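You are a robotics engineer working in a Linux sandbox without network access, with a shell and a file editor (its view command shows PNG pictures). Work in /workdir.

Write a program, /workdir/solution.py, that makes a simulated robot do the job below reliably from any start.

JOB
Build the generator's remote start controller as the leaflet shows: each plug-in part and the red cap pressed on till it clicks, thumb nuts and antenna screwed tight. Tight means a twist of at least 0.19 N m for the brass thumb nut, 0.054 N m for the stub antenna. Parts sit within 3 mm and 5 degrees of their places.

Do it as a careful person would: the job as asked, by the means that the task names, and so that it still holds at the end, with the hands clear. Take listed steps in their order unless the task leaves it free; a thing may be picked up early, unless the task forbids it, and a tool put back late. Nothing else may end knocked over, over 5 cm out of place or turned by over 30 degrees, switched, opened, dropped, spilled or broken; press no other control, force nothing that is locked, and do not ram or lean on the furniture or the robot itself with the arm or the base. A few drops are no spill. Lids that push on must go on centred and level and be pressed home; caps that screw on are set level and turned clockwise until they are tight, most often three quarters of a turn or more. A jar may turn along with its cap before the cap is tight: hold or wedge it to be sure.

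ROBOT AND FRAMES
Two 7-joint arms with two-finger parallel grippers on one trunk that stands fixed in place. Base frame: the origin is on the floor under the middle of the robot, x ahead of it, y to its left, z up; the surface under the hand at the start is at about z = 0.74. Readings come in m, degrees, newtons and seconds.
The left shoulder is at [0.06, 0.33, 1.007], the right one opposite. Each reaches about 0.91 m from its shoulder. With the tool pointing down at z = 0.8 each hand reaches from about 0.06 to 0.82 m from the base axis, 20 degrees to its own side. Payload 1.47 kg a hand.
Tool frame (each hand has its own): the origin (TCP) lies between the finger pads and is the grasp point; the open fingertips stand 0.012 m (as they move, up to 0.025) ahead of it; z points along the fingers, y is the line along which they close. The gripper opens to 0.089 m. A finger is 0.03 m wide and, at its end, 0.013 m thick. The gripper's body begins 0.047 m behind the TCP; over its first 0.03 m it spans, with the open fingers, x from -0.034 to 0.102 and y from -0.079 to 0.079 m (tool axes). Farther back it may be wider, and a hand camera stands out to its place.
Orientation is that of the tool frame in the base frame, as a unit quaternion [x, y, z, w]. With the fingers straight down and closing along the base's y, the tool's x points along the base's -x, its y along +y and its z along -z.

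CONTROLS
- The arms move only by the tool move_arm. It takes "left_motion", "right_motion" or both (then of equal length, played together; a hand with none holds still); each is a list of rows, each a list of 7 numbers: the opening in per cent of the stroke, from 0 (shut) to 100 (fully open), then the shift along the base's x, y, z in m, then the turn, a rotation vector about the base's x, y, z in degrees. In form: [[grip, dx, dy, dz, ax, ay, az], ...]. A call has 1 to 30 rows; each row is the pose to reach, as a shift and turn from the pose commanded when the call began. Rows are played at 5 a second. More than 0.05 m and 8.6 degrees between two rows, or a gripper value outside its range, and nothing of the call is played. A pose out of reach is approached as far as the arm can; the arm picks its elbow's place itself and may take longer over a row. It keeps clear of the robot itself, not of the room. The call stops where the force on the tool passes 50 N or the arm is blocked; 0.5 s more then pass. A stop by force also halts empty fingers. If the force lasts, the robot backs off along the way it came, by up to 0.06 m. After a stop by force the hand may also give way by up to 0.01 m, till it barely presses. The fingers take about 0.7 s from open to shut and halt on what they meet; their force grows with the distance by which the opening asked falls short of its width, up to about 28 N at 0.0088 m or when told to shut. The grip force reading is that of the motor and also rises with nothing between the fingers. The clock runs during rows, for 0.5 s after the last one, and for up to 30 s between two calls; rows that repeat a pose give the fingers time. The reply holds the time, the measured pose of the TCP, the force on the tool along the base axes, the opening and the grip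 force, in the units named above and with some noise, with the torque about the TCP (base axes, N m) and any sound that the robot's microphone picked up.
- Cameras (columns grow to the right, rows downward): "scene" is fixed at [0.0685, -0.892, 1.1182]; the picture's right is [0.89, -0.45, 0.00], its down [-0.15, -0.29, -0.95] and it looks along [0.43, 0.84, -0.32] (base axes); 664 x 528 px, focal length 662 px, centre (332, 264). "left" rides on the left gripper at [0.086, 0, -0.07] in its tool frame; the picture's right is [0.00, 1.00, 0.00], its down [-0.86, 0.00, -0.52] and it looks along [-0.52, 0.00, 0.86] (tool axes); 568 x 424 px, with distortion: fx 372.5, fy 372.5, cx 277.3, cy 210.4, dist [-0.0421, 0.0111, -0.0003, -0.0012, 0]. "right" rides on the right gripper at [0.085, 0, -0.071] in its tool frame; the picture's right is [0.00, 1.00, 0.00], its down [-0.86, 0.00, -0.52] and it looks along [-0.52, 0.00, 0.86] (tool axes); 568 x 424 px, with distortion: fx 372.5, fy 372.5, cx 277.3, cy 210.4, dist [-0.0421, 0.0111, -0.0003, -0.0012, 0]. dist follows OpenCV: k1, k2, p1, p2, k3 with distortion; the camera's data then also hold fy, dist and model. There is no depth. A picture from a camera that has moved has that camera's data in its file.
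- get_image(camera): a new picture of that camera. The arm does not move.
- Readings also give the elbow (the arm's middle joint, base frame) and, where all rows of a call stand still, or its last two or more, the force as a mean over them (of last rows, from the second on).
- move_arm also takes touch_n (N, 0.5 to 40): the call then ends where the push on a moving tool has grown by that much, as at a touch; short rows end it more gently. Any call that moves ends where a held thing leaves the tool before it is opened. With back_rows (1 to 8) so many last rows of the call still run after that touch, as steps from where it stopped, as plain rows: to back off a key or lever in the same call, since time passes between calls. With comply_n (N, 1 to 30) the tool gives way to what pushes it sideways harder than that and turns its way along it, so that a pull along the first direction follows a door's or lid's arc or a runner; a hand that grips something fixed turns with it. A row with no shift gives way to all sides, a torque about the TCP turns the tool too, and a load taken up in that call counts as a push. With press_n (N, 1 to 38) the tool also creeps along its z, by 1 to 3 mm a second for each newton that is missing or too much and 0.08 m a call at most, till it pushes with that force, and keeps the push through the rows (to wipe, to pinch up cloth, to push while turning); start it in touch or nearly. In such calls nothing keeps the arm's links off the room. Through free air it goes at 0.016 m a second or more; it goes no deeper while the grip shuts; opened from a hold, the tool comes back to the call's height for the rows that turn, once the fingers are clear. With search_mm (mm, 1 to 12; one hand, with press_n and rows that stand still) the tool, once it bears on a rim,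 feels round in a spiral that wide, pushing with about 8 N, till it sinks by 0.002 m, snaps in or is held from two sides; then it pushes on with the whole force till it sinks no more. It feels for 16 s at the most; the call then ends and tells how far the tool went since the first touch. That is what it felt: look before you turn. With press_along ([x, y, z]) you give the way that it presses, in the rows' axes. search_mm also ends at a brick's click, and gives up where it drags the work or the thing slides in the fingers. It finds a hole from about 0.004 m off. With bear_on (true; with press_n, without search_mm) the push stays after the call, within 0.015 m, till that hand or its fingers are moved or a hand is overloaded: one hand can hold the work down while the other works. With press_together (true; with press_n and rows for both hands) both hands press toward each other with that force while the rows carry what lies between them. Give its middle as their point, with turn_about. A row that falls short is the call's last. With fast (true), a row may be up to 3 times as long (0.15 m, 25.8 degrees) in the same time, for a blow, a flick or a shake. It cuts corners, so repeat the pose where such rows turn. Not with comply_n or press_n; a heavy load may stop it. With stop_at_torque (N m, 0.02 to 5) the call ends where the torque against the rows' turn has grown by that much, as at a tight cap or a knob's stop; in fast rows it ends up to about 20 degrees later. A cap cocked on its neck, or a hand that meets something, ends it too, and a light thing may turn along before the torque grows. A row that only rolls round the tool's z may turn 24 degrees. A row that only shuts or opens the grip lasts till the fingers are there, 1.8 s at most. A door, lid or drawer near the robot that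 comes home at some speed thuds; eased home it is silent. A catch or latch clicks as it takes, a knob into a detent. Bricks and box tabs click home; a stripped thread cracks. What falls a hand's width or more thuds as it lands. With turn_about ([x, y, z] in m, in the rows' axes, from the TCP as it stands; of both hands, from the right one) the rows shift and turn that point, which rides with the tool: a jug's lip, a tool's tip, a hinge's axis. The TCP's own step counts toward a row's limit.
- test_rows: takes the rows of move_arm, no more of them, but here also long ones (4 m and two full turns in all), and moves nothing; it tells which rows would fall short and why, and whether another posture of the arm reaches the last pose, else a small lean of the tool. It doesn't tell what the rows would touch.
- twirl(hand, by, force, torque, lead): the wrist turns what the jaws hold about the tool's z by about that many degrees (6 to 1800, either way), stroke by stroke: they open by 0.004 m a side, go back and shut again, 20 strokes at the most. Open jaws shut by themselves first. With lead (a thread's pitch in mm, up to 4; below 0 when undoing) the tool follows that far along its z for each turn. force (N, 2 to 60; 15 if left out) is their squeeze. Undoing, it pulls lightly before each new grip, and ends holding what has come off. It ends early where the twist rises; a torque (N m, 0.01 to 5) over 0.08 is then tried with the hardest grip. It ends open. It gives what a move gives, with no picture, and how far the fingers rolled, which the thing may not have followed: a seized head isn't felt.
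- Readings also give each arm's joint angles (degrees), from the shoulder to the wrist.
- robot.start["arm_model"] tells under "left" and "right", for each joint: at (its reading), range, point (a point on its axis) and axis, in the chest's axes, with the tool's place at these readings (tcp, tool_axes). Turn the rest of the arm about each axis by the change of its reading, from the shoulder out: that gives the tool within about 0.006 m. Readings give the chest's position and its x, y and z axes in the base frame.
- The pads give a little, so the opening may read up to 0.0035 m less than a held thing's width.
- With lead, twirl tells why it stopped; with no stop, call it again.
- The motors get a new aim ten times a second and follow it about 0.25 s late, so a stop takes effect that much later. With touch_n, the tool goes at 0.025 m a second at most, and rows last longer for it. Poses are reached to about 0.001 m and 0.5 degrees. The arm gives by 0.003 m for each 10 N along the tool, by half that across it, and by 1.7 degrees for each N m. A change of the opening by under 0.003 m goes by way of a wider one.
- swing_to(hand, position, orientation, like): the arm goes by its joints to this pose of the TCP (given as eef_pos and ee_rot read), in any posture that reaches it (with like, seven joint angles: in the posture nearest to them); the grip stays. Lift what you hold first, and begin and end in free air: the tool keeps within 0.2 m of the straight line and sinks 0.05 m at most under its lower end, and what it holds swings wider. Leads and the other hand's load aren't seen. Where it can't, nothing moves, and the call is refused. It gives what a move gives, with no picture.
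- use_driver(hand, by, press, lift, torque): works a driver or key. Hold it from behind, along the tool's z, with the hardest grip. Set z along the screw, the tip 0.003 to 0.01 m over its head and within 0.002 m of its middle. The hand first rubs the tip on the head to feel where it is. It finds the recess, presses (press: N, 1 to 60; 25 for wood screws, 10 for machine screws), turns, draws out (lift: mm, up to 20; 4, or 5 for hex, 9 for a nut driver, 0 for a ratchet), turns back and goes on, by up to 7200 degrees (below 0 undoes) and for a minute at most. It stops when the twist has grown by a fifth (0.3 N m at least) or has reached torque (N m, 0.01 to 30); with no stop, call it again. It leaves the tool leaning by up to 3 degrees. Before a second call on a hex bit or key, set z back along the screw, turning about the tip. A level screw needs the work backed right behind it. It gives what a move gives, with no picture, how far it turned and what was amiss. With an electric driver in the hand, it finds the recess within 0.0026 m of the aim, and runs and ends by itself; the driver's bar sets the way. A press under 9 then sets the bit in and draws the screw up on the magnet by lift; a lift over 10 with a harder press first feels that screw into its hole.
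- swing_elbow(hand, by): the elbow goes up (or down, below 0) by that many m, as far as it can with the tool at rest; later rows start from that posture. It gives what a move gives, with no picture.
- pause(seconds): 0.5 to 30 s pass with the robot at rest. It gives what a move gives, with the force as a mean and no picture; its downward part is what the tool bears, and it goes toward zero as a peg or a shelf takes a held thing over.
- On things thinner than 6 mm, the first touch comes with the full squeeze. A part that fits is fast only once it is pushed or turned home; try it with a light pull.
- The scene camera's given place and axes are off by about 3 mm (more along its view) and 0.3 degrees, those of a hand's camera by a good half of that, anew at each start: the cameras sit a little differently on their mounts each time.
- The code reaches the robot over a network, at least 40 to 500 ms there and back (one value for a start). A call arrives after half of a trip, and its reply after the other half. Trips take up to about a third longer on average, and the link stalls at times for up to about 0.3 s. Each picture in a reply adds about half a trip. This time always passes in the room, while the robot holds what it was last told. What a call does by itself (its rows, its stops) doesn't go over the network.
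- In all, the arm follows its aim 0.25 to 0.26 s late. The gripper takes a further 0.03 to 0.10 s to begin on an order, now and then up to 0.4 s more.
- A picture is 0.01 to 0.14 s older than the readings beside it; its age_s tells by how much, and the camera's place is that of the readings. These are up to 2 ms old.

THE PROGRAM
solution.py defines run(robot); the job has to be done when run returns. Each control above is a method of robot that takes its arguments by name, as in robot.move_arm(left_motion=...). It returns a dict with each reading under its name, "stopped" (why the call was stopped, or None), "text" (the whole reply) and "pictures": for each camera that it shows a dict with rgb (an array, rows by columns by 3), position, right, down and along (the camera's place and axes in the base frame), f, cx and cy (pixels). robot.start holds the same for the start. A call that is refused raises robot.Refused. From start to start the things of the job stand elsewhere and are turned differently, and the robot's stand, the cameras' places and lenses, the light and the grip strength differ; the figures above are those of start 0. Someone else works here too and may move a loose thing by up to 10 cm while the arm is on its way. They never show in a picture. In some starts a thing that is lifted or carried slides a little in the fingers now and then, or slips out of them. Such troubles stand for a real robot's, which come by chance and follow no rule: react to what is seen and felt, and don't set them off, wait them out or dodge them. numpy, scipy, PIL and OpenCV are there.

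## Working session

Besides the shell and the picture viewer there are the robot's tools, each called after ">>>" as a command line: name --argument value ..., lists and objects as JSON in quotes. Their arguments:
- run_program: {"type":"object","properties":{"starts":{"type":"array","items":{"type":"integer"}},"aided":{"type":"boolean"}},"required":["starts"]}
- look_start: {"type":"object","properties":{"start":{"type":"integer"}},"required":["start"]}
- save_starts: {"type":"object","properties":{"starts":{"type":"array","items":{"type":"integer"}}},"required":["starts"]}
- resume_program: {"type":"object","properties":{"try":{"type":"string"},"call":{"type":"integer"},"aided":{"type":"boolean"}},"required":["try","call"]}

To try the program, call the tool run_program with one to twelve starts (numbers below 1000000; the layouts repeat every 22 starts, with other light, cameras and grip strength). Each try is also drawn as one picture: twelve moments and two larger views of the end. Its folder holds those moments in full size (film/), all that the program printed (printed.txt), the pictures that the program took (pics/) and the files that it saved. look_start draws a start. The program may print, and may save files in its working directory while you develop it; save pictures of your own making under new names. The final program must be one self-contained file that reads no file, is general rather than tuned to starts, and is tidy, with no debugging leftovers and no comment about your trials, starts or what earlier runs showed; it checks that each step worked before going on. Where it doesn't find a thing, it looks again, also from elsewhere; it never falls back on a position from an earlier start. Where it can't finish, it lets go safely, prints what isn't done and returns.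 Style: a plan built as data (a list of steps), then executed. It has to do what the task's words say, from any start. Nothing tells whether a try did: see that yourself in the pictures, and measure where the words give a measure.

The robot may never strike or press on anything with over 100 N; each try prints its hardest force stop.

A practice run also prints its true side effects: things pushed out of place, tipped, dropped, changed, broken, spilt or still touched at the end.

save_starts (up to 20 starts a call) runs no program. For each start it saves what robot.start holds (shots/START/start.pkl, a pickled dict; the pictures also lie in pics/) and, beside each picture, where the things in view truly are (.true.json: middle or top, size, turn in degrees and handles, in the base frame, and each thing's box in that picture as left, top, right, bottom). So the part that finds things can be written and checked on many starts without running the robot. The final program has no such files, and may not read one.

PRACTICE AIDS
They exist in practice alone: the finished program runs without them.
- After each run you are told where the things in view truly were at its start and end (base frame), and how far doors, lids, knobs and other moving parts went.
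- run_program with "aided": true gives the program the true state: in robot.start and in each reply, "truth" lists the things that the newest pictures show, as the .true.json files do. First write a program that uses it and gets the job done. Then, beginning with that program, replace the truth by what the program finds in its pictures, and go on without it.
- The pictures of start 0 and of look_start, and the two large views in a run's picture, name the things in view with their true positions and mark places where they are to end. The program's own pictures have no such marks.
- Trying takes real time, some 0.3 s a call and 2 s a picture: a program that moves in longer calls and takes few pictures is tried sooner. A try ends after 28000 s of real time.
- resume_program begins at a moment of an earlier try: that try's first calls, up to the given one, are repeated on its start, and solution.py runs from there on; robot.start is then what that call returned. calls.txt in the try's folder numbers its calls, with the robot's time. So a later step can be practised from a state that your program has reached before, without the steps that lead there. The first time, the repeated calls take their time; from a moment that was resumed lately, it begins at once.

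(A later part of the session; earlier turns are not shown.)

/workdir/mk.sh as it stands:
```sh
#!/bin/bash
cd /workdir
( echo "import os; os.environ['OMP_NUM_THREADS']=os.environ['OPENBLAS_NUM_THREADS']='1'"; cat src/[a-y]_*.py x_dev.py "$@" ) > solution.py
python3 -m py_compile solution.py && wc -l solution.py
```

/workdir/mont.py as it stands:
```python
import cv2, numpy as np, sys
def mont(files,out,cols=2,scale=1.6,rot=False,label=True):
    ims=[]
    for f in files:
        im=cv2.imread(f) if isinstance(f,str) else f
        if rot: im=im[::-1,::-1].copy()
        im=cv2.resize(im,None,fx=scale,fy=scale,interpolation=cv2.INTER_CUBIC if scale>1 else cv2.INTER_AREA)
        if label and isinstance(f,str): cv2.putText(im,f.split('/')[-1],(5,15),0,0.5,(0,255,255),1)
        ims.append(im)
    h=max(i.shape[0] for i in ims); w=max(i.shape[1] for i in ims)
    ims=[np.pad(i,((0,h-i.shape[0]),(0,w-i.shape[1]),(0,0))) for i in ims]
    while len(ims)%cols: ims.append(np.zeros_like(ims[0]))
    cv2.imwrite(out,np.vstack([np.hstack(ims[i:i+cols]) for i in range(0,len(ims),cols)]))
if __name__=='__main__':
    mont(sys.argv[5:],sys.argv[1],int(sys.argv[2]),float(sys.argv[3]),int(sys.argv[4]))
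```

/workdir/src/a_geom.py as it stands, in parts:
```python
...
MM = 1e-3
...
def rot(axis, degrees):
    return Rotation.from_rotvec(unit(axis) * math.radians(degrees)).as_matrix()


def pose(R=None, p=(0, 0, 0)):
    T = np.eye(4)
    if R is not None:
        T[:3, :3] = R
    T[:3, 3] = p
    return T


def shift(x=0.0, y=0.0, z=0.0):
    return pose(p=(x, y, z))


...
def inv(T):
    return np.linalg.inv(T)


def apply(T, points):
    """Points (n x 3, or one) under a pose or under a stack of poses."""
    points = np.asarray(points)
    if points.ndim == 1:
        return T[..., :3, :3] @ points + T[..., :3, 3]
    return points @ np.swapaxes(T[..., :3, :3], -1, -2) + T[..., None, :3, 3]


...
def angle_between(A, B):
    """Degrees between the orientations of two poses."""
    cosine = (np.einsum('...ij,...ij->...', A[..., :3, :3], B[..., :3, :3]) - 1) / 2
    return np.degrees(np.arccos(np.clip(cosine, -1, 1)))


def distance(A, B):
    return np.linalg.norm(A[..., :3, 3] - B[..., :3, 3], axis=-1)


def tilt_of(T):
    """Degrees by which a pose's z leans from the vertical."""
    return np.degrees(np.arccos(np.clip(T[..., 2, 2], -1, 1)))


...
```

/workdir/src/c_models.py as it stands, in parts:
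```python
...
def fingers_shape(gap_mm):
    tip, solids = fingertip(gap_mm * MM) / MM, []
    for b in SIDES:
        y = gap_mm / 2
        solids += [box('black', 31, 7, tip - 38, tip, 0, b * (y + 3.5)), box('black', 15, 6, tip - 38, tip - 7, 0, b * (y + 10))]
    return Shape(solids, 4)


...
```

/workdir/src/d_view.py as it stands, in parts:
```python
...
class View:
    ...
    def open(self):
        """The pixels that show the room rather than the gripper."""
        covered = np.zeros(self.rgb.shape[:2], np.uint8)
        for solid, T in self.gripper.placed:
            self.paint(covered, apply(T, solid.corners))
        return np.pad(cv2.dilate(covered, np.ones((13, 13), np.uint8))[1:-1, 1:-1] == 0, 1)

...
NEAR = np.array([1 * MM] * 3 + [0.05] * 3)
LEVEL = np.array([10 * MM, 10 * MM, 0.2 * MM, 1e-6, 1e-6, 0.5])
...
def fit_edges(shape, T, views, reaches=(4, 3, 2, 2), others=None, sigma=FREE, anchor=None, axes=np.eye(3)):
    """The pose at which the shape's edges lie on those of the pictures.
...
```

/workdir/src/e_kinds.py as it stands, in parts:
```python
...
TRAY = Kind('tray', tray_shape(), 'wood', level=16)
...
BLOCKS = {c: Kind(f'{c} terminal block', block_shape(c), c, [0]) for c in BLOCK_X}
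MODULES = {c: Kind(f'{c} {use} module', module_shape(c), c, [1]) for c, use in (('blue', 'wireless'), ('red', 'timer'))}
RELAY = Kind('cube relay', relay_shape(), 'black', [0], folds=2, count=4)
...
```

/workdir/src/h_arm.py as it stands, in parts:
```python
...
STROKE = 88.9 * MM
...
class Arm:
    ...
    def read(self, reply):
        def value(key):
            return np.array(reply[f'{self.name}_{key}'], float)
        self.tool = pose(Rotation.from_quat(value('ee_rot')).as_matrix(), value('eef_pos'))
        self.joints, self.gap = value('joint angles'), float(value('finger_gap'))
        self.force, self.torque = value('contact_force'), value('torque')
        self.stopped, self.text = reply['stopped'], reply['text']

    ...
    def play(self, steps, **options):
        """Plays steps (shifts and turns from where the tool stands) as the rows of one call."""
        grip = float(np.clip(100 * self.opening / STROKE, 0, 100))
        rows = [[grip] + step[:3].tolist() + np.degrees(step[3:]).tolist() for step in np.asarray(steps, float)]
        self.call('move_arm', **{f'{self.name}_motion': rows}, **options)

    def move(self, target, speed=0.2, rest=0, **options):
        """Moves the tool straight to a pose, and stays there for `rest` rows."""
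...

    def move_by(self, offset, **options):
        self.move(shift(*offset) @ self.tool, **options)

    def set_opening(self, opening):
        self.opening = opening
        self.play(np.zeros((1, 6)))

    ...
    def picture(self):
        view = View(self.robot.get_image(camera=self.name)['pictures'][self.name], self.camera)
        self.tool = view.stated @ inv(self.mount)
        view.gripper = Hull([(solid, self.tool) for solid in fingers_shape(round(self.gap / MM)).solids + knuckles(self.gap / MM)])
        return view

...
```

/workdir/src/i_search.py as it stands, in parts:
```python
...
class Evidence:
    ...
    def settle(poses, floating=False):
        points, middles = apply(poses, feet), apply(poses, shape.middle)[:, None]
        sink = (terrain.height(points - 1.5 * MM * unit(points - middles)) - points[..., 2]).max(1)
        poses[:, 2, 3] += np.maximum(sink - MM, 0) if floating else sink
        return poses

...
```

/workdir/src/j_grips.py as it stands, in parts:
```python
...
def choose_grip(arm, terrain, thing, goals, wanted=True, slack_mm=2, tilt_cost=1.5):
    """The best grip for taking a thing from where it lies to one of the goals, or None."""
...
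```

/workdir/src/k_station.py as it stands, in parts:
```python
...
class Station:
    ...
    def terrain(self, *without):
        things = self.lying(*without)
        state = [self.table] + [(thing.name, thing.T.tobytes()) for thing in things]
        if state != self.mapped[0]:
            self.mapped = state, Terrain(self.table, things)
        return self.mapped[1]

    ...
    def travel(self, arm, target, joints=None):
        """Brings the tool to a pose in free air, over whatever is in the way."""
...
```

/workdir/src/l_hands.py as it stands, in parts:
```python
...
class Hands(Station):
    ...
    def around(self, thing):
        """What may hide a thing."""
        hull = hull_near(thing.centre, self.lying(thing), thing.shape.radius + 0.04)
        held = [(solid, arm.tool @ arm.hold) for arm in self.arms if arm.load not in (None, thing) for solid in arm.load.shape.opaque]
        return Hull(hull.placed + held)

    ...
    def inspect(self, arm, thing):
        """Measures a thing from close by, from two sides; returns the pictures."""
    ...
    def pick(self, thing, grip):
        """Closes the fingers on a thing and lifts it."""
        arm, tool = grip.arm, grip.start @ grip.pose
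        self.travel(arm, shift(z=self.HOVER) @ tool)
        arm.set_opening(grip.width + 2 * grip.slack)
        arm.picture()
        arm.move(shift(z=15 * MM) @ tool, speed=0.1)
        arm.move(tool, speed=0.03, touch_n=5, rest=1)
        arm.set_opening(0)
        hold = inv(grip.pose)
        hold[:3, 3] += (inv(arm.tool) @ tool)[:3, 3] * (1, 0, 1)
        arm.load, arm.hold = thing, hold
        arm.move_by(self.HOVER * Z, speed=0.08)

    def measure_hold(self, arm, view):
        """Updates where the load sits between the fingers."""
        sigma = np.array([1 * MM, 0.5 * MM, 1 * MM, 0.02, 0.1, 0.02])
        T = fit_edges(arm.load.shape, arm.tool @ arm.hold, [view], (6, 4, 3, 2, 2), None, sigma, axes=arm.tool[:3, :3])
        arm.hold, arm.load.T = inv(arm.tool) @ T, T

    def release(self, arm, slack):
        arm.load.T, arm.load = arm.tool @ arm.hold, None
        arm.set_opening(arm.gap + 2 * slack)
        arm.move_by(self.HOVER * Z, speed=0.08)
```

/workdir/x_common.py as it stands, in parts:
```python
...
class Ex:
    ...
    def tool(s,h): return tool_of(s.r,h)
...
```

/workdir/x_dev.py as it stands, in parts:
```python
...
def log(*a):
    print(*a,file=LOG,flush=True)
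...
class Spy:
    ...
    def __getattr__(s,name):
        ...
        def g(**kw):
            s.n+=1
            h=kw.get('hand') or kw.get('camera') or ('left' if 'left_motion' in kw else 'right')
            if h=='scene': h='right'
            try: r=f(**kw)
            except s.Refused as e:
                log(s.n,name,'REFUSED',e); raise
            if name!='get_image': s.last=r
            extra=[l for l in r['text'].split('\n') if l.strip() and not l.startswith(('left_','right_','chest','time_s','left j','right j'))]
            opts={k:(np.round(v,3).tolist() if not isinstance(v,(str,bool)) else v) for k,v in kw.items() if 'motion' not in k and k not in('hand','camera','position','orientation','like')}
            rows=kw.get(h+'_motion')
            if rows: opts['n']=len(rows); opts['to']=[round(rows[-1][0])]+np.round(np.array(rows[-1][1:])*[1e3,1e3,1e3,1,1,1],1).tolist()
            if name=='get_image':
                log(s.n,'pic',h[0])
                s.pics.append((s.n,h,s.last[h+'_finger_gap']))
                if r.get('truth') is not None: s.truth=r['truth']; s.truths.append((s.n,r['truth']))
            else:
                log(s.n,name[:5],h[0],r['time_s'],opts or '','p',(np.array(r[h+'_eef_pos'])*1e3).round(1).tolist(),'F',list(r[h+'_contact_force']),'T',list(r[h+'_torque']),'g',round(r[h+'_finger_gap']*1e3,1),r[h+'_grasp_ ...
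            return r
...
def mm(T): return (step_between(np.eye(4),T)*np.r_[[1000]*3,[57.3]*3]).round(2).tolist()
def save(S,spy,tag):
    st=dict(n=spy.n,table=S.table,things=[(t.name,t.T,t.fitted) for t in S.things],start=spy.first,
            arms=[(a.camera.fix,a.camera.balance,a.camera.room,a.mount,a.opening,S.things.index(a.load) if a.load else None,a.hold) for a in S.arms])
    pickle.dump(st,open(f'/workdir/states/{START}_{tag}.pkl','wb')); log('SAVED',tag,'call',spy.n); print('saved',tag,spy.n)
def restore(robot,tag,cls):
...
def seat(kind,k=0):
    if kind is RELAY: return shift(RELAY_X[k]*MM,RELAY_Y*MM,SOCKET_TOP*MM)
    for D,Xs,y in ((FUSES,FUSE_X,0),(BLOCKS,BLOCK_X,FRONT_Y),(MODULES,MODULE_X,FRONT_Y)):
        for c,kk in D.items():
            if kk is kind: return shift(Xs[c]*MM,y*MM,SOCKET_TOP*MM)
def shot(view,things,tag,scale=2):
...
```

```bash
cd /workdir && grep -E "TOUCH|change|rel|base " runs/011_start*/log.txt | cut -c10-200; sed -n '/namespace\|arm.:/,$p' runs/011_start3/log.txt | cut -c1-260 | tail -32; grep -B2 TOUCH runs/011_start3/log.txt | cut -c1-300
```

```text
start13/log.txt:base right [494.88, -99.63, 740.6, -0.0, 0.0, -89.83]
start13/log.txt:11 move_ r 35.3 {'touch_n': 2, 'n': 13, 'to': [0, 0.0, 0.0, -20.0, 0.0, 0.0, 0.0]} p [514.9, -120.0, 784.4] F [-0.3, 0.4, 0.5] T [0.01, 0.0, -0.01] g 0.2 23.1 stopped in row 8
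start13/log.txt:TOUCH right tip-plate 3.5199497916553883 [-0.3  0.4  0.5]
start13/log.txt:base left [494.58, -99.45, 740.34, -0.0, 0.0, -89.81]
start13/log.txt:24 move_ l 67.6 {'touch_n': 2, 'n': 13, 'to': [0, 0.0, 0.0, -20.0, 0.0, 0.0, 0.0]} p [514.4, -79.1, 784.4] F [-0.5, 0.6, 0.4] T [0.04, 0.02, 0.02] g 0.1 22.8 stopped in row 8 
start13/log.txt:TOUCH left tip-plate 3.781534460774352 [-0.5  0.6  0.4]
start13/log.txt:37 move_ l 88.0 {'touch_n': 5, 'n': 4, 'to': [40, -1.6, 1.2, -13.9, -0.0, 0.3, 0.2]} p [452.8, 235.6, 780.7] F [-0.2, -0.3, 1.0] T [0.0, 0.04, -0.02] g 36.2 0.3 stopped in row
start13/log.txt:hold change [0.79, -0.12, -0.43, -0.32, 0.17, 0.0]
start13/log.txt:hold change [0.03, -0.02, 0.01, -0.03, -0.06, 0.03]
start13/log.txt:base change [-0.12, 0.52, -0.0, 0.0, -0.0, -0.05]
start13/log.txt:45 move_ l 99.4 {'touch_n': 4, 'n': 8, 'to': [0, -0.4, 1.4, -22.9, 0.0, 0.7, -0.1]} p [494.0, -98.9, 808.9] F [0.1, -0.6, -1.1] T [-0.02, 0.03, -0.05] g 23.9 28.2 stopped in r
start13/log.txt:rel [0.56, -0.36, 27.05, -0.01, -0.12, -0.12]
start13/log.txt:rel after [-0.85, -0.45, 27.21, -0.01, -0.12, -0.0]
start15/log.txt:base right [545.46, -49.95, 741.12, -0.0, 0.0, -89.97]
start15/log.txt:11 move_ r 35.1 {'touch_n': 2, 'n': 13, 'to': [0, 0.0, 0.0, -20.0, 0.0, 0.0, 0.0]} p [564.4, -70.5, 784.4] F [0.2, -0.8, 0.6] T [0.0, 0.0, 0.0] g 0.0 21.7 stopped in row 9 (ri
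start15/log.txt:TOUCH right tip-plate 3.00240812432985 [ 0.2 -0.8  0.6]
start15/log.txt:base left [545.68, -49.71, 740.33, -0.0, 0.0, -90.13]
start15/log.txt:24 move_ l 70.8 {'touch_n': 2, 'n': 13, 'to': [0, 0.0, 0.0, -20.0, 0.0, 0.0, 0.0]} p [565.3, -30.1, 784.2] F [0.7, -0.4, 0.7] T [0.01, -0.02, -0.03] g 0.0 22.5 stopped in row 
start15/log.txt:TOUCH left tip-plate 3.5911662688111883 [ 0.7 -0.4  0.7]
start15/log.txt:37 move_ l 94.0 {'touch_n': 5, 'n': 4, 'to': [40, 2.3, 0.4, -15.0, 0.0, 0.0, -0.1]} p [521.2, 289.9, 780.7] F [0.3, 0.2, 0.9] T [0.01, 0.0, 0.01] g 35.5 0.0 stopped in row 4 (
start15/log.txt:hold change [0.06, -0.03, -0.03, -0.07, 0.05, 0.05]
start15/log.txt:hold change [0.02, 0.34, 0.57, 0.38, -0.03, -0.02]
start15/log.txt:base change [0.49, -0.39, -0.0, 0.0, 0.0, 0.02]
start15/log.txt:rel [1.2, -0.18, 22.78, -0.14, 0.13, 0.25]
start15/log.txt:rel after [1.24, -0.2, 23.31, -0.14, 0.13, 0.18]
start3/log.txt:base right [544.57, 0.97, 742.05, 0.0, 0.0, -90.09]
start3/log.txt:11 move_ r 33.6 {'touch_n': 2, 'n': 13, 'to': [0, 0.0, 0.0, -20.0, 0.0, 0.0, 0.0]} p [565.0, -18.8, 784.2] F [0.3, -0.7, -0.7] T [-0.02, 0.05, 0.04] g 0.0 22.9 stopped in row 9
start3/log.txt:TOUCH right tip-plate 1.875348648066058 [ 0.3 -0.7 -0.7]
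start3/log.txt:base left [544.4, 1.12, 740.59, 0.0, 0.0, -90.01]
start3/log.txt:24 move_ l 67.9 {'touch_n': 2, 'n': 13, 'to': [0, 0.0, 0.0, -20.0, 0.0, 0.0, 0.0]} p [564.0, 20.9, 784.3] F [0.2, -1.5, 0.6] T [0.0, 0.0, 0.01] g 0.0 22.7 stopped in row 8 (lef
start3/log.txt:TOUCH left tip-plate 3.43291968204297 [ 0.2 -1.5  0.6]
start3/log.txt:37 move_ l 90.9 {'touch_n': 5, 'n': 4, 'to': [40, 0.1, 1.8, -14.5, -0.1, 0.1, -0.0]} p [510.5, 363.6, 780.9] F [-1.3, 0.0, 1.7] T [-0.04, 0.03, -0.03] g 35.7 0.0 stopped in row
start3/log.txt:hold change [0.64, 0.92, -0.17, 0.17, -0.2, 0.15]
start3/log.txt:hold change [0.35, 0.27, 0.02, -0.23, 0.12, -0.16]
start3/log.txt:base change [0.5, 0.21, -0.0, 0.0, -0.0, -0.01]
start3/log.txt:45 move_ l 101.9 {'touch_n': 4, 'n': 8, 'to': [0, -0.5, 1.0, -23.3, 0.3, 0.2, 0.1]} p [544.3, 0.8, 809.0] F [1.2, -0.2, -2.0] T [0.0, 0.0, -0.01] g 23.8 27.9 stopped in row 8 (
start3/log.txt:rel [0.65, 0.0, 27.78, 0.05, 0.15, -0.11]
start3/log.txt:rel after [-0.6, -0.47, 27.45, 0.05, 0.15, -0.08]
start7/log.txt:base right [544.61, -0.3, 741.41, -0.0, 0.0, -89.95]
start7/log.txt:11 move_ r 32.6 {'touch_n': 2, 'n': 13, 'to': [0, 0.0, 0.0, -20.0, 0.0, 0.0, 0.0]} p [565.0, -20.8, 784.3] F [-0.3, -0.5, 0.0] T [-0.01, 0.02, 0.03] g 0.1 23.0 stopped in row 9
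start7/log.txt:TOUCH right tip-plate 2.6103873785766756 [-0.3 -0.5  0. ]
start7/log.txt:base left [545.36, -0.31, 739.55, -0.0, 0.0, -89.91]
start7/log.txt:24 move_ l 65.7 {'touch_n': 2, 'n': 13, 'to': [0, 0.0, 0.0, -20.0, 0.0, 0.0, 0.0]} p [566.0, 18.9, 784.5] F [0.3, -0.5, 0.7] T [-0.02, 0.03, 0.01] g 0.0 19.6 stopped in row 8 (
start7/log.txt:TOUCH left tip-plate 4.675600009077422 [ 0.3 -0.5  0.7]
start7/log.txt:37 move_ l 86.7 {'touch_n': 5, 'n': 4, 'to': [40, 1.6, -0.1, -13.5, 0.2, 0.0, 0.1]} p [512.6, 319.2, 780.8] F [0.4, 0.7, -0.2] T [0.01, 0.01, 0.02] g 35.5 0.3 stopped in row 4 
start7/log.txt:hold change [-0.66, 0.02, -0.07, -0.07, -0.1, 0.04]
start7/log.txt:hold change [-0.06, 0.06, 0.07, 0.07, -0.0, 0.03]
start7/log.txt:base change [0.29, 0.37, 0.0, 0.0, 0.0, 0.03]
start7/log.txt:45 move_ l 96.9 {'touch_n': 4, 'n': 8, 'to': [0, 1.1, -0.1, -22.1, -0.1, 0.2, -0.2]} p [545.0, -0.7, 824.0] F [0.8, 0.1, -2.2] T [0.01, -0.01, -0.02] g 24.2 28.1 stopped in row
start7/log.txt:rel [-0.79, -1.66, 42.64, 0.23, 0.12, 0.17]
start7/log.txt:rel after [-0.3, -1.63, 42.3, 0.23, 0.12, 0.19]
       [ 0.    ,  0.    ,  0.    ,  1.    ]]), 'goal': array([[-0.0001,  1.    ,  0.    ,  0.5444],
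       [-1.    , -0.0001, -0.    ,  0.0011],
       [-0.    , -0.    ,  1.    ,  0.7666],
       [ 0.    ,  0.    ,  0.    ,  1.    ]]), 'width': np.float64(0.024), 'slack': 0.006, 'lean': np.int64(0), 'merit': np.float64(3.699999925305587), 'firmness': np.float64(1.7)}
33 swing l 86.5  p [510.9, 363.6, 821.6] F [0.3, 0.9, 0.8] T [0.0, -0.01, -0.02] g 89.1 0.1
34 move_ l 88.0 {'n': 1, 'to': [40, 0.0, 0.0, 0.0, 0.0, 0.0, 0.0]} p [510.8, 363.7, 821.6] F [-0.3, -0.3, -0.6] T [0.04, -0.02, 0.0] g 35.7 0.0
35 pic l
36 move_ l 89.4 {'n': 2, 'to': [40, 0.4, -0.8, -30.7, -0.1, -0.2, -0.0]} p [510.3, 362.3, 790.7] F [-0.5, 0.4, 0.7] T [-0.02, 0.02, 0.0] g 35.7 0.1
37 move_ l 90.9 {'touch_n': 5, 'n': 4, 'to': [40, 0.1, 1.8, -14.5, -0.1, 0.1, -0.0]} p [510.5, 363.6, 780.9] F [-1.3, 0.0, 1.7] T [-0.04, 0.03, -0.03] g 35.7 0.0 stopped in row 4 (left hand): the force on the tool changed by as much as was asked; the commanded
38 move_ l 92.2 {'n': 1, 'to': [0, 0.0, 0.0, 0.0, 0.0, 0.0, 0.0]} p [511.4, 363.7, 780.8] F [0.3, 0.4, -0.2] T [0.06, 0.03, -0.02] g 23.8 28.0
39 move_ l 93.5 {'n': 3, 'to': [0, 0.0, 0.0, 45.0, 0.0, 0.0, 0.0]} p [511.2, 365.4, 825.4] F [2.0, -0.8, -2.6] T [0.01, -0.01, 0.0] g 23.8 27.8
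40 pic l
hold change [0.64, 0.92, -0.17, 0.17, -0.2, 0.15]
41 swing l 96.2  p [544.0, 1.7, 851.7] F [0.4, -0.1, -2.0] T [0.01, -0.01, 0.03] g 23.8 28.0
42 move_ l 97.6 {'n': 3, 'to': [0, 0.6, -0.1, -22.5, -0.1, 0.2, -0.0]} p [545.8, 1.9, 829.2] F [0.4, -0.5, -2.7] T [-0.02, 0.0, -0.05] g 23.8 27.8
43 pic l
hold change [0.35, 0.27, 0.02, -0.23, 0.12, -0.16]
base change [0.5, 0.21, -0.0, 0.0, -0.0, -0.01]
44 move_ l 99.6 {'n': 3, 'to': [0, -0.9, -1.4, -3.2, -0.2, -0.6, 0.2]} p [544.8, 0.6, 826.5] F [0.7, -0.6, -2.0] T [-0.01, 0.03, 0.03] g 23.8 27.9
45 move_ l 101.9 {'touch_n': 4, 'n': 8, 'to': [0, -0.5, 1.0, -23.3, 0.3, 0.2, 0.1]} p [544.3, 0.8, 809.0] F [1.2, -0.2, -2.0] T [0.0, 0.0, -0.01] g 23.8 27.9 stopped in row 8 (left hand): the force on the tool changed by as much as was asked; the commanded pos
rel [0.65, 0.0, 27.78, 0.05, 0.15, -0.11]
46 move_ l 103.0 {'n': 1, 'to': [38, 0.0, 0.0, 0.0, 0.0, 0.0, 0.0]} p [544.4, 0.4, 809.2] F [-0.2, 0.0, -0.5] T [0.0, 0.04, -0.01] g 33.5 0.0
47 move_ l 104.3 {'n': 3, 'to': [38, 0.0, 0.0, 45.0, 0.0, 0.0, 0.0]} p [542.8, 0.5, 854.9] F [-0.2, 0.5, 0.4] T [-0.02, 0.04, 0.02] g 33.5 0.2
48 swing l 109.1  p [482.1, -0.6, 937.0] F [1.1, 0.2, -1.0] T [0.0, 0.0, -0.01] g 33.5 0.1
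49 move_ l 110.1 {'n': 1, 'to': [38, 0.0, 0.0, 0.0, 0.0, 0.0, 0.0]} p [482.2, -0.6, 937.1] F [0.0, 0.2, 0.3] T [0.01, 0.02, 0.02] g 33.5 0.1
50 pic l
51 swing l 116.8  p [533.7, 61.5, 937.2] F [0.1, 0.3, 0.5] T [-0.03, 0.0, 0.02] g 33.5 0.1
52 move_ l 117.7 {'n': 1, 'to': [38, 0.0, 0.0, 0.0, 0.0, 0.0, 0.0]} p [533.7, 61.5, 937.2] F [-0.1, -0.1, 0.0] T [-0.02, 0.01, 0.01] g 33.5 0.0
53 pic l
rel after [-0.6, -0.47, 27.45, 0.05, 0.15, -0.08]
54 move_ l 119.3 {'n': 1, 'to': [38, 0.0, 0.0, 0.0, 0.0, 0.0, 0.0]} p [533.7, 61.5, 937.2] F [1.1, -0.6, 0.3] T [0.02, 0.01, 0.02] g 33.5 0.0
SAVED board call 54
10 move_ r 31.1 {'n': 1, 'to': [0, 0.2, 0.0, -40.0, -0.2, -0.0, 0.3]} p [564.5, -19.5, 792.6] F [0.2, -0.5, -0.5] T [-0.01, -0.03, -0.03] g 0.0 22.8
11 move_ r 33.6 {'touch_n': 2, 'n': 13, 'to': [0, 0.0, 0.0, -20.0, 0.0, 0.0, 0.0]} p [565.0, -18.8, 784.2] F [0.3, -0.7, -0.7] T [-0.02, 0.05, 0.04] g 0.0 22.9 stopped in row 9 (right hand): the force on the tool changed by as much as was asked; the commanded pose now lies on the row's line, as far 
TOUCH right tip-plate 1.875348648066058 [ 0.3 -0.7 -0.7]
--
23 move_ l 65.7 {'n': 1, 'to': [0, -0.1, 0.3, -39.9, 0.0, -0.0, -0.2]} p [564.5, 22.0, 794.8] F [0.8, -0.3, -0.2] T [0.0, -0.03, 0.01] g 0.0 22.8
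24 move_ l 67.9 {'touch_n': 2, 'n': 13, 'to': [0, 0.0, 0.0, -20.0, 0.0, 0.0, 0.0]} p [564.0, 20.9, 784.3] F [0.2, -1.5, 0.6] T [0.0, 0.0, 0.01] g 0.0 22.7 stopped in row 8 (left hand): the force on the tool changed by as much as was asked; the commanded pose now lies on the row's line, as far along 
TOUCH left tip-plate 3.43291968204297 [ 0.2 -1.5  0.6]
```

```bash
cd /workdir && python3 -c "
from mont import mont
mont(['runs/011_start3/o_held.jpg','runs/011_start3/o_hover.jpg','runs/011_start3/o_placed.jpg','runs/011_start15/o_board.jpg'],'v/a.png',2,0.8)"
```

```text
(no output)
```

View /workdir/v/a.png

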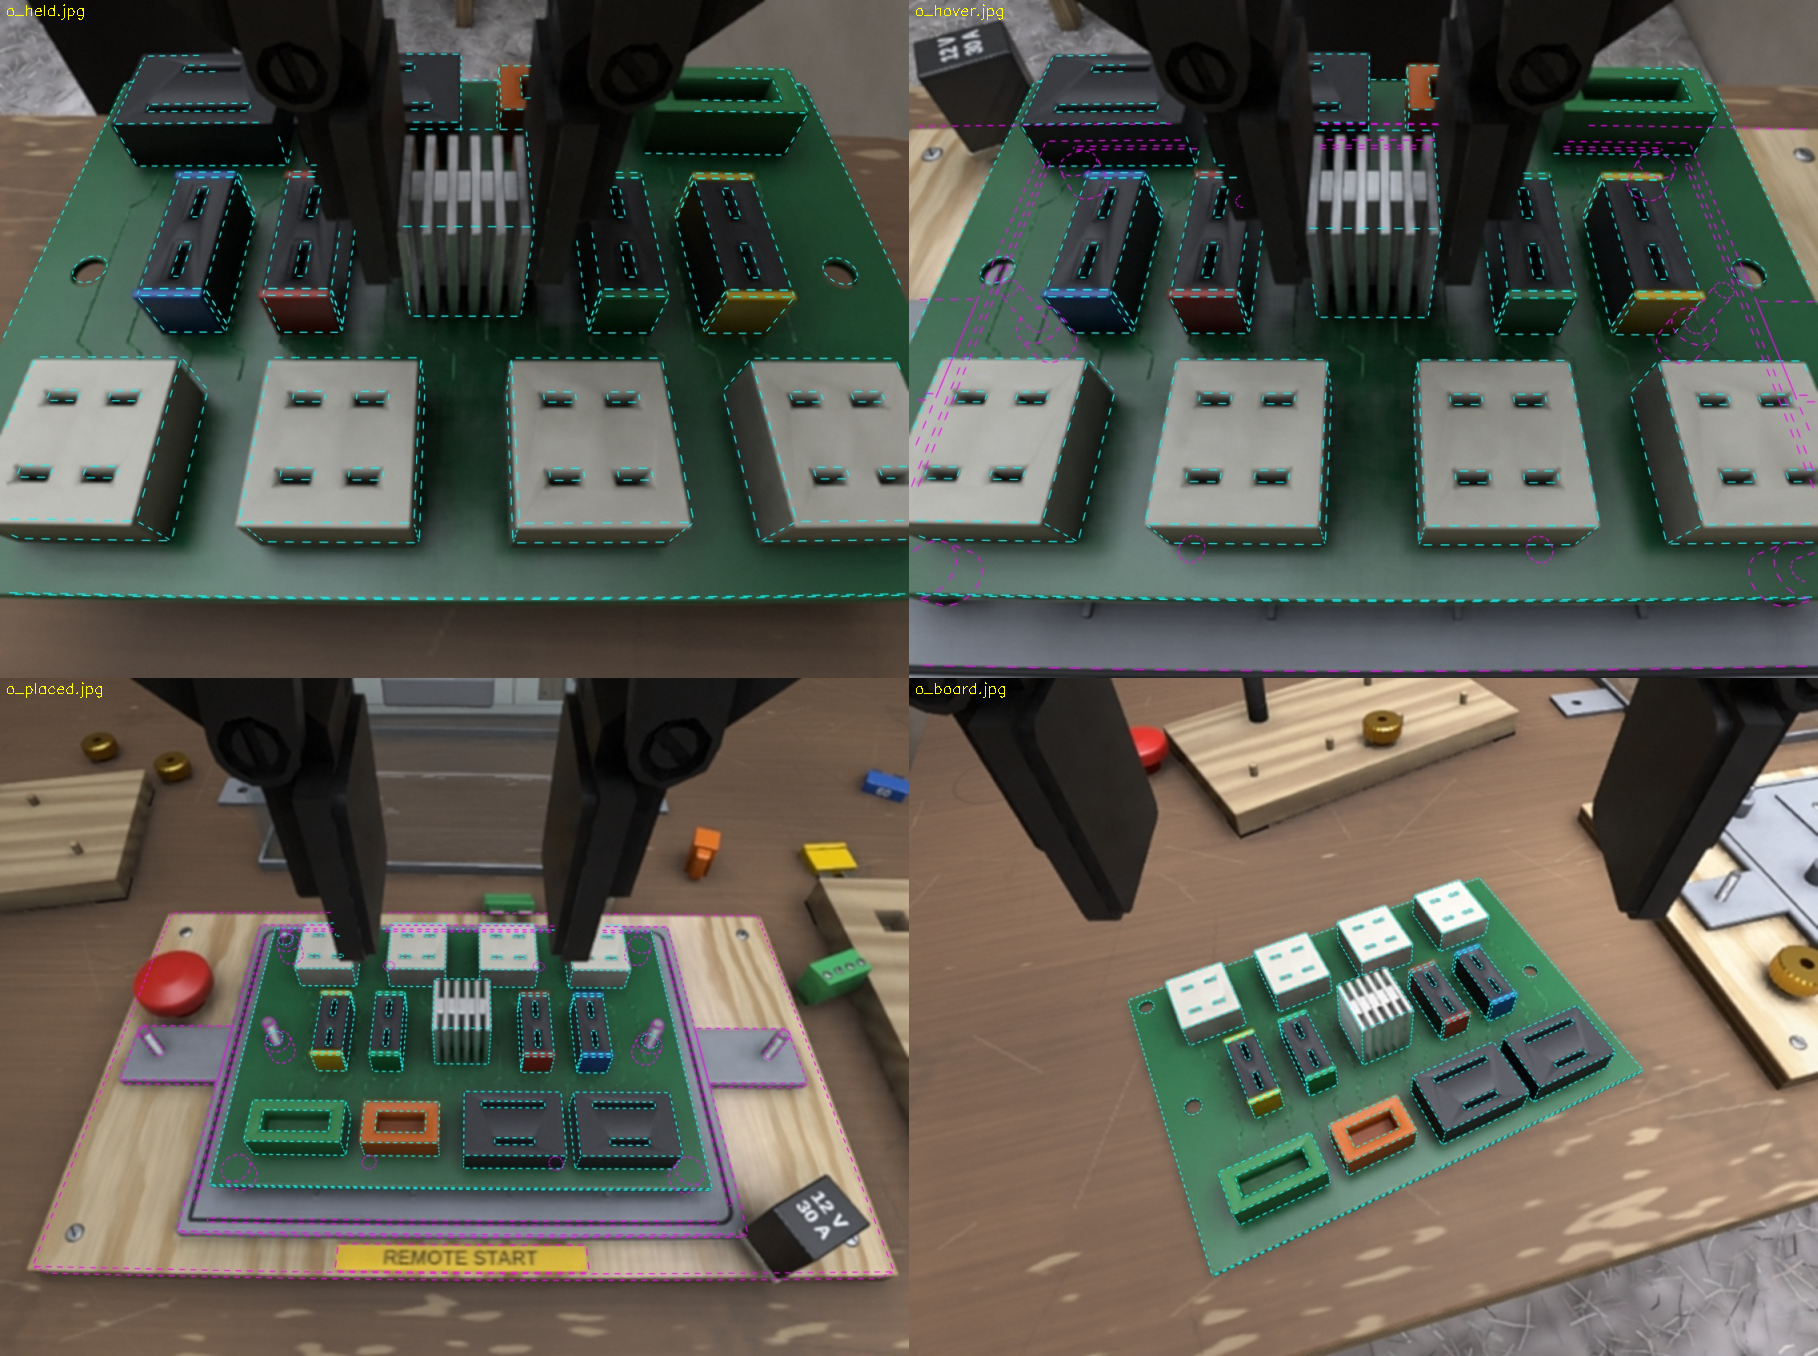

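```bash
cd /workdir && sed -n '/^33 /,/^46 /p' runs/011_start15/log.txt | cut -c1-330; grep -E "^(11|45) " runs/011_start7/log.txt | cut -c1-600; python3 -c "
from mont import mont
import glob
mont(sorted(glob.glob('runs/011_start15/pics/*left.png'))[3:7],'v/a.png',4,0.8)"
```

```text
33 swing l 89.4  p [521.3, 290.8, 820.3] F [0.1, -0.7, 0.5] T [0.0, 0.02, -0.02] g 89.1 0.0
34 move_ l 90.8 {'n': 1, 'to': [40, 0.0, 0.0, 0.0, 0.0, 0.0, 0.0]} p [521.1, 290.9, 820.3] F [0.5, 0.1, -0.8] T [0.01, -0.02, -0.03] g 35.5 0.0
35 pic l
36 move_ l 92.4 {'n': 2, 'to': [40, -1.3, -0.7, -29.6, -0.1, 0.3, -0.0]} p [518.7, 290.3, 790.7] F [-0.2, -0.7, 0.1] T [0.0, -0.04, 0.03] g 35.5 0.2
37 move_ l 94.0 {'touch_n': 5, 'n': 4, 'to': [40, 2.3, 0.4, -15.0, 0.0, 0.0, -0.1]} p [521.2, 289.9, 780.7] F [0.3, 0.2, 0.9] T [0.01, 0.0, 0.01] g 35.5 0.0 stopped in row 4 (left hand): the force on the tool changed by as much as was asked; the commanded pose now lies on the row's line, as far along as the tool got stopped in r
38 move_ l 95.3 {'n': 1, 'to': [0, 0.0, 0.0, 0.0, 0.0, 0.0, 0.0]} p [521.2, 289.8, 780.6] F [-0.5, -0.7, 0.6] T [0.01, 0.01, -0.02] g 0.0 22.1
39 move_ l 96.7 {'n': 3, 'to': [0, 0.0, 0.0, 45.0, 0.0, 0.0, 0.0]} p [520.3, 289.8, 824.9] F [0.3, 0.7, -0.3] T [0.02, -0.03, 0.02] g 0.0 21.8
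40 pic l
hold change [0.06, -0.03, -0.03, -0.07, 0.05, 0.05]
41 swing l 99.4  p [545.7, -49.9, 851.4] F [-0.2, -0.4, -0.6] T [0.03, 0.06, 0.01] g 0.0 21.7
42 move_ l 100.7 {'n': 3, 'to': [0, -0.0, 0.3, -22.2, 0.1, -0.1, -0.2]} p [545.1, -50.1, 829.1] F [0.3, 0.0, 0.4] T [0.02, 0.01, 0.0] g 0.0 22.0
43 pic l
hold change [0.02, 0.34, 0.57, 0.38, -0.03, -0.02]
base change [0.49, -0.39, -0.0, 0.0, 0.0, 0.02]
44 move_ l 102.9 {'n': 3, 'to': [0, -1.0, -0.6, -4.0, 0.1, 0.5, 0.4]} p [544.1, -49.4, 825.5] F [0.7, 0.4, 0.0] T [0.04, 0.0, 0.0] g 0.0 21.8
45 move_ l 105.3 {'touch_n': 4, 'n': 8, 'to': [0, 1.1, -0.7, -22.9, -0.1, -0.1, -0.1]} p [545.1, -51.4, 803.4] F [0.4, -1.0, 0.1] T [0.02, 0.04, 0.01] g 0.0 22.0
rel [1.2, -0.18, 22.78, -0.14, 0.13, 0.25]
46 move_ l 106.4 {'n': 1, 'to': [11, 0.0, 0.0, 0.0, 0.0, 0.0, 0.0]} p [545.1, -51.3, 803.4] F [-0.7, 0.2, -0.4] T [0.01, -0.01, 0.0] g 10.2 0.1
11 move_ r 32.6 {'touch_n': 2, 'n': 13, 'to': [0, 0.0, 0.0, -20.0, 0.0, 0.0, 0.0]} p [565.0, -20.8, 784.3] F [-0.3, -0.5, 0.0] T [-0.01, 0.02, 0.03] g 0.1 23.0 stopped in row 9 (right hand): the force on the tool changed by as much as was asked; the commanded pose now lies on the row's line, as far along as the tool got stopped in row 9 (right hand): the force on the tool changed by as much as was asked; the commanded pose now lies on the row's line, as far along as the tool got
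45 move_ l 96.9 {'touch_n': 4, 'n': 8, 'to': [0, 1.1, -0.1, -22.1, -0.1, 0.2, -0.2]} p [545.0, -0.7, 824.0] F [0.8, 0.1, -2.2] T [0.01, -0.01, -0.02] g 24.2 28.1 stopped in row 3 (left hand): the force on the tool changed by as much as was asked; the commanded pose now lies on the row's line, as far along as the tool got stopped in row 3 (left hand): the force on the tool changed by as much as was asked; the commanded pose now lies on the row's line, as far along as the tool got
```

View /workdir/v/a.png

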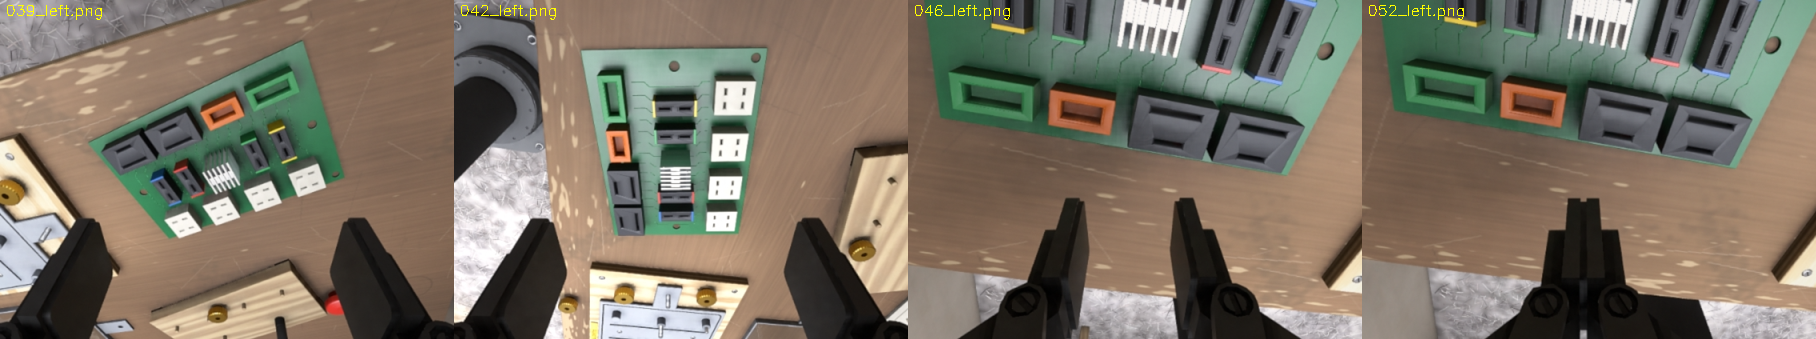

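```bash
cd /workdir && python3 - <<'E'
s=open('src/h_arm.py').read()
s=s.replace('''    def move_by(self''','''    def settle(self, target, speed=0.1):
        """Moves to a pose, and corrects what the arm misses it by."""
        for _ in range(4):
            self.move(target, speed)
            if self.stopped or distance(self.tool, target) < 0.35 * MM and angle_between(self.tool, target) < 0.3:
                return

    def move_by(self''')
open('src/h_arm.py','w').write(s)
s=open('src/l_hands.py').read()
s=s.replace("arm.move(shift(z=15 * MM) @ tool, speed=0.1)","arm.settle(shift(z=15 * MM) @ tool)")
open('src/l_hands.py','w').write(s)
s=open('x_dev.py').read()
s=s.replace("*([r['stopped']] if r['stopped'] else []),*extra)","*[e.replace('the commanded pose now lies on the row\\'s line, as far along as the tool got','').replace('the force on the tool changed by as much as was asked','TOUCH') for e in extra])")
open('x_dev.py','w').write(s)
E
cat > x_t2.py <<'E'
def run(robot):
    spy,S=restore(robot,'board',Hands)
    base,board=S.things[:2]; a=S.right
    tray=[t for t in S.things if t.kind is TRAY][0]
    p=np.array([0.52,-0.56,0.74])
    for gap,ty,tx in ((0,0,0),(30,0,0),(60,0,0),(88.9,0,0),(30,-25,0),(30,-50,0),(30,25,0),(30,0,25)):
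        R=rot(Z,-90)@rot(Y,180)@rot(Y,ty)@rot(X,tx)
        low=apply(pose(R),fingers_shape(round(gap)).corners)[:,2].min()
        T=pose(R,p+Z*(0.007-low))
        try:
            S.travel(a,shift(z=0.04)@T); a.set_opening(gap*MM); a.settle(T); a.move_by(-0.012*Z,touch_n=2,speed=0.005)
            log('TIP',gap,ty,tx,'gap',a.gap,'model low above table',(apply(a.tool,fingers_shape(round(gap)).corners)[:,2].min()-0.74)*1e3,'tcp',(a.tool[2,3]-0.74)*1e3,bool(a.stopped))
            a.move_by(0.05*Z)
        except Trouble as e: log('TIP',gap,ty,tx,e)
    rel=[t for t in S.things if t.kind is RELAY and tilt_of(t.T)<5]
    todo=[(rel[0],0,0,'plain'),(rel[1],1,0,'search'),(rel[2],2,2,'search')]+[(t,0,0,'search') for t in S.things if t.kind in (BLOCKS['green'],MODULES['blue'])]
    for n,(t,k,off,how) in enumerate(todo):
        a.set_opening(STROKE)
        T0=t.T; views=S.inspect(a,t); log('PART',t.name,mm(t.T),'moved',mm(inv(T0)@t.T),t.fit.odds,t.fit.support); shot(views[0],[t],f'{n}a'); shot(views[1],[t],f'{n}b')
        g=choose_grip(a,S.terrain(t),t,board.T@seat(t.kind,k)@t.kind.symmetries); log('GRIP',mm(g.pose),g.width,g.slack)
        rel_goal=inv(board.T)@g.goal
        S.pick(t,g)
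        h0=a.hold; v=a.picture(); S.measure_hold(a,v); log('hold change',mm(a.hold@inv(h0))); shot(v,[t],f'{n}c')
        blade=-t.shape.low[2]
        S.travel(a,shift(z=0.06)@g.goal@inv(a.hold))
        a.settle(shift(z=blade+0.008)@g.goal@inv(a.hold))
        h0=a.hold; v=a.picture(); S.measure_hold(a,v); log('hold change',mm(a.hold@inv(h0)))
        b0=board.T; board.T=fit_edges(board.shape,board.T,[v],(6,4,3,2,2),S.around(board),LEVEL*(1,1,5,1,1,1)); log('board change',mm(inv(b0)@board.T),board.T[2,3]); shot(v,[t,board],f'{n}d')
        goal=board.T@rel_goal
        a.settle(shift(x=off*MM,z=blade+0.003)@goal@inv(a.hold))
        def where(tag): log('AT',tag,mm(inv(goal)@a.tool@a.hold))
        where('hover')
        a.move_by(-(blade+0.006)*Z,speed=0.008,touch_n=3); where('touch')
        if how=='plain':
            for f in (10,20,30):
                a.play(np.zeros((6,6)),press_n=f,press_along=[0,0,-1]); where(f)
        else:
            a.play(np.zeros((2,6)),press_n=30,search_mm=4,press_along=[0,0,-1]); where('search')
        a.move_by(0.004*Z,speed=0.005,touch_n=4); where('pull')
        S.release(a,2*MM); v=a.picture(); T0=t.T
        t.T=fit_edges(t.shape,t.T,[v],(6,4,3,2,2),None,NEAR); log('AFTER',mm(inv(goal)@t.T)); shot(v,[t,board],f'{n}e')
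        t.fitted=True
    a.play(np.zeros((1,6)))
    save(S,spy,'relays')
E
./mk.sh x_t2.py
```

```text
1541 solution.py
```

>>> resume_program --try "011_start3" --call 54

```text
start 3: the program ran to its end; ended at 502 s after 239 calls; force stops 1, the hardest at 59 N; side effects: none; picture: runs/012_start3/film.png
truly, at the start (base frame, m): circuit board middle [0.511, 0.363, 0.755], turned -88.0 degrees; clear cover middle [0.777, 0.017, 0.785], turned -92.0 degrees; cube relay middle [0.457, -0.127, 0.772], turned -153.0 degrees; cube relay middle [0.419, -0.451, 0.76], turned 60.0 degrees; cube relay middle [0.55, -0.467, 0.76], turned 74.0 degrees; cube relay middle [0.666, -0.076, 0.751], turned 53.0 degrees; yellow blade fuse middle [0.701, -0.242, 0.744], turned 6.0 degrees; green blade fuse middle [0.651, -0.027, 0.753], turned -180.0 degrees; red blade fuse middle [0.428, -0.368, 0.744], turned -121.0 degrees; blue blade fuse middle [0.798, -0.32, 0.744], turned 150.0 degrees; green terminal block middle [0.595, -0.198, 0.753], turned 113.0 degrees; orange terminal block middle [0.699, -0.152, 0.751], turned -45.0 degrees; blue wireless module middle [0.683, -0.487, 0.75], turned -104.0 degrees; red timer module middle [0.7, -0.377, 0.752], turned 66.0 degrees; stub antenna middle [0.731, 0.386, 0.8], turned -80.0 degrees; red mushroom cap middle [0.58, 0.146, 0.764], turned 18.0 degrees
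truly, at the end (base frame, m): circuit board middle [0.544, -0.001, 0.783], turned -90.0 degrees; clear cover middle [0.777, 0.017, 0.785], turned -92.0 degrees; cube relay middle [0.59, 0.066, 0.797], turned 90.0 degrees; cube relay middle [0.591, -0.023, 0.798], turned 90.0 degrees; cube relay middle [0.591, 0.021, 0.798], turned -90.0 degrees; cube relay middle [0.666, -0.076, 0.751], turned 53.0 degrees; yellow blade fuse middle [0.701, -0.242, 0.744], turned 6.0 degrees; green blade fuse middle [0.651, -0.027, 0.753], turned -180.0 degrees; blue blade fuse middle [0.798, -0.32, 0.744], turned 150.0 degrees; green terminal block middle [0.496, 0.065, 0.79], turned -89.0 degrees; orange terminal block middle [0.699, -0.152, 0.751], turned -45.0 degrees; stub antenna middle [0.731, 0.386, 0.8], turned -80.0 degrees; red mushroom cap middle [0.58, 0.146, 0.764], turned 18.0 degrees; brass thumb nut middle [0.803, 0.221, 0.747], turned 164.0 degrees; brass thumb nut middle [0.758, 0.347, 0.765], turned -131.0 degrees; brass thumb nut middle [0.833, 0.288, 0.747], turned 112.0 degrees
saved relays 293
```

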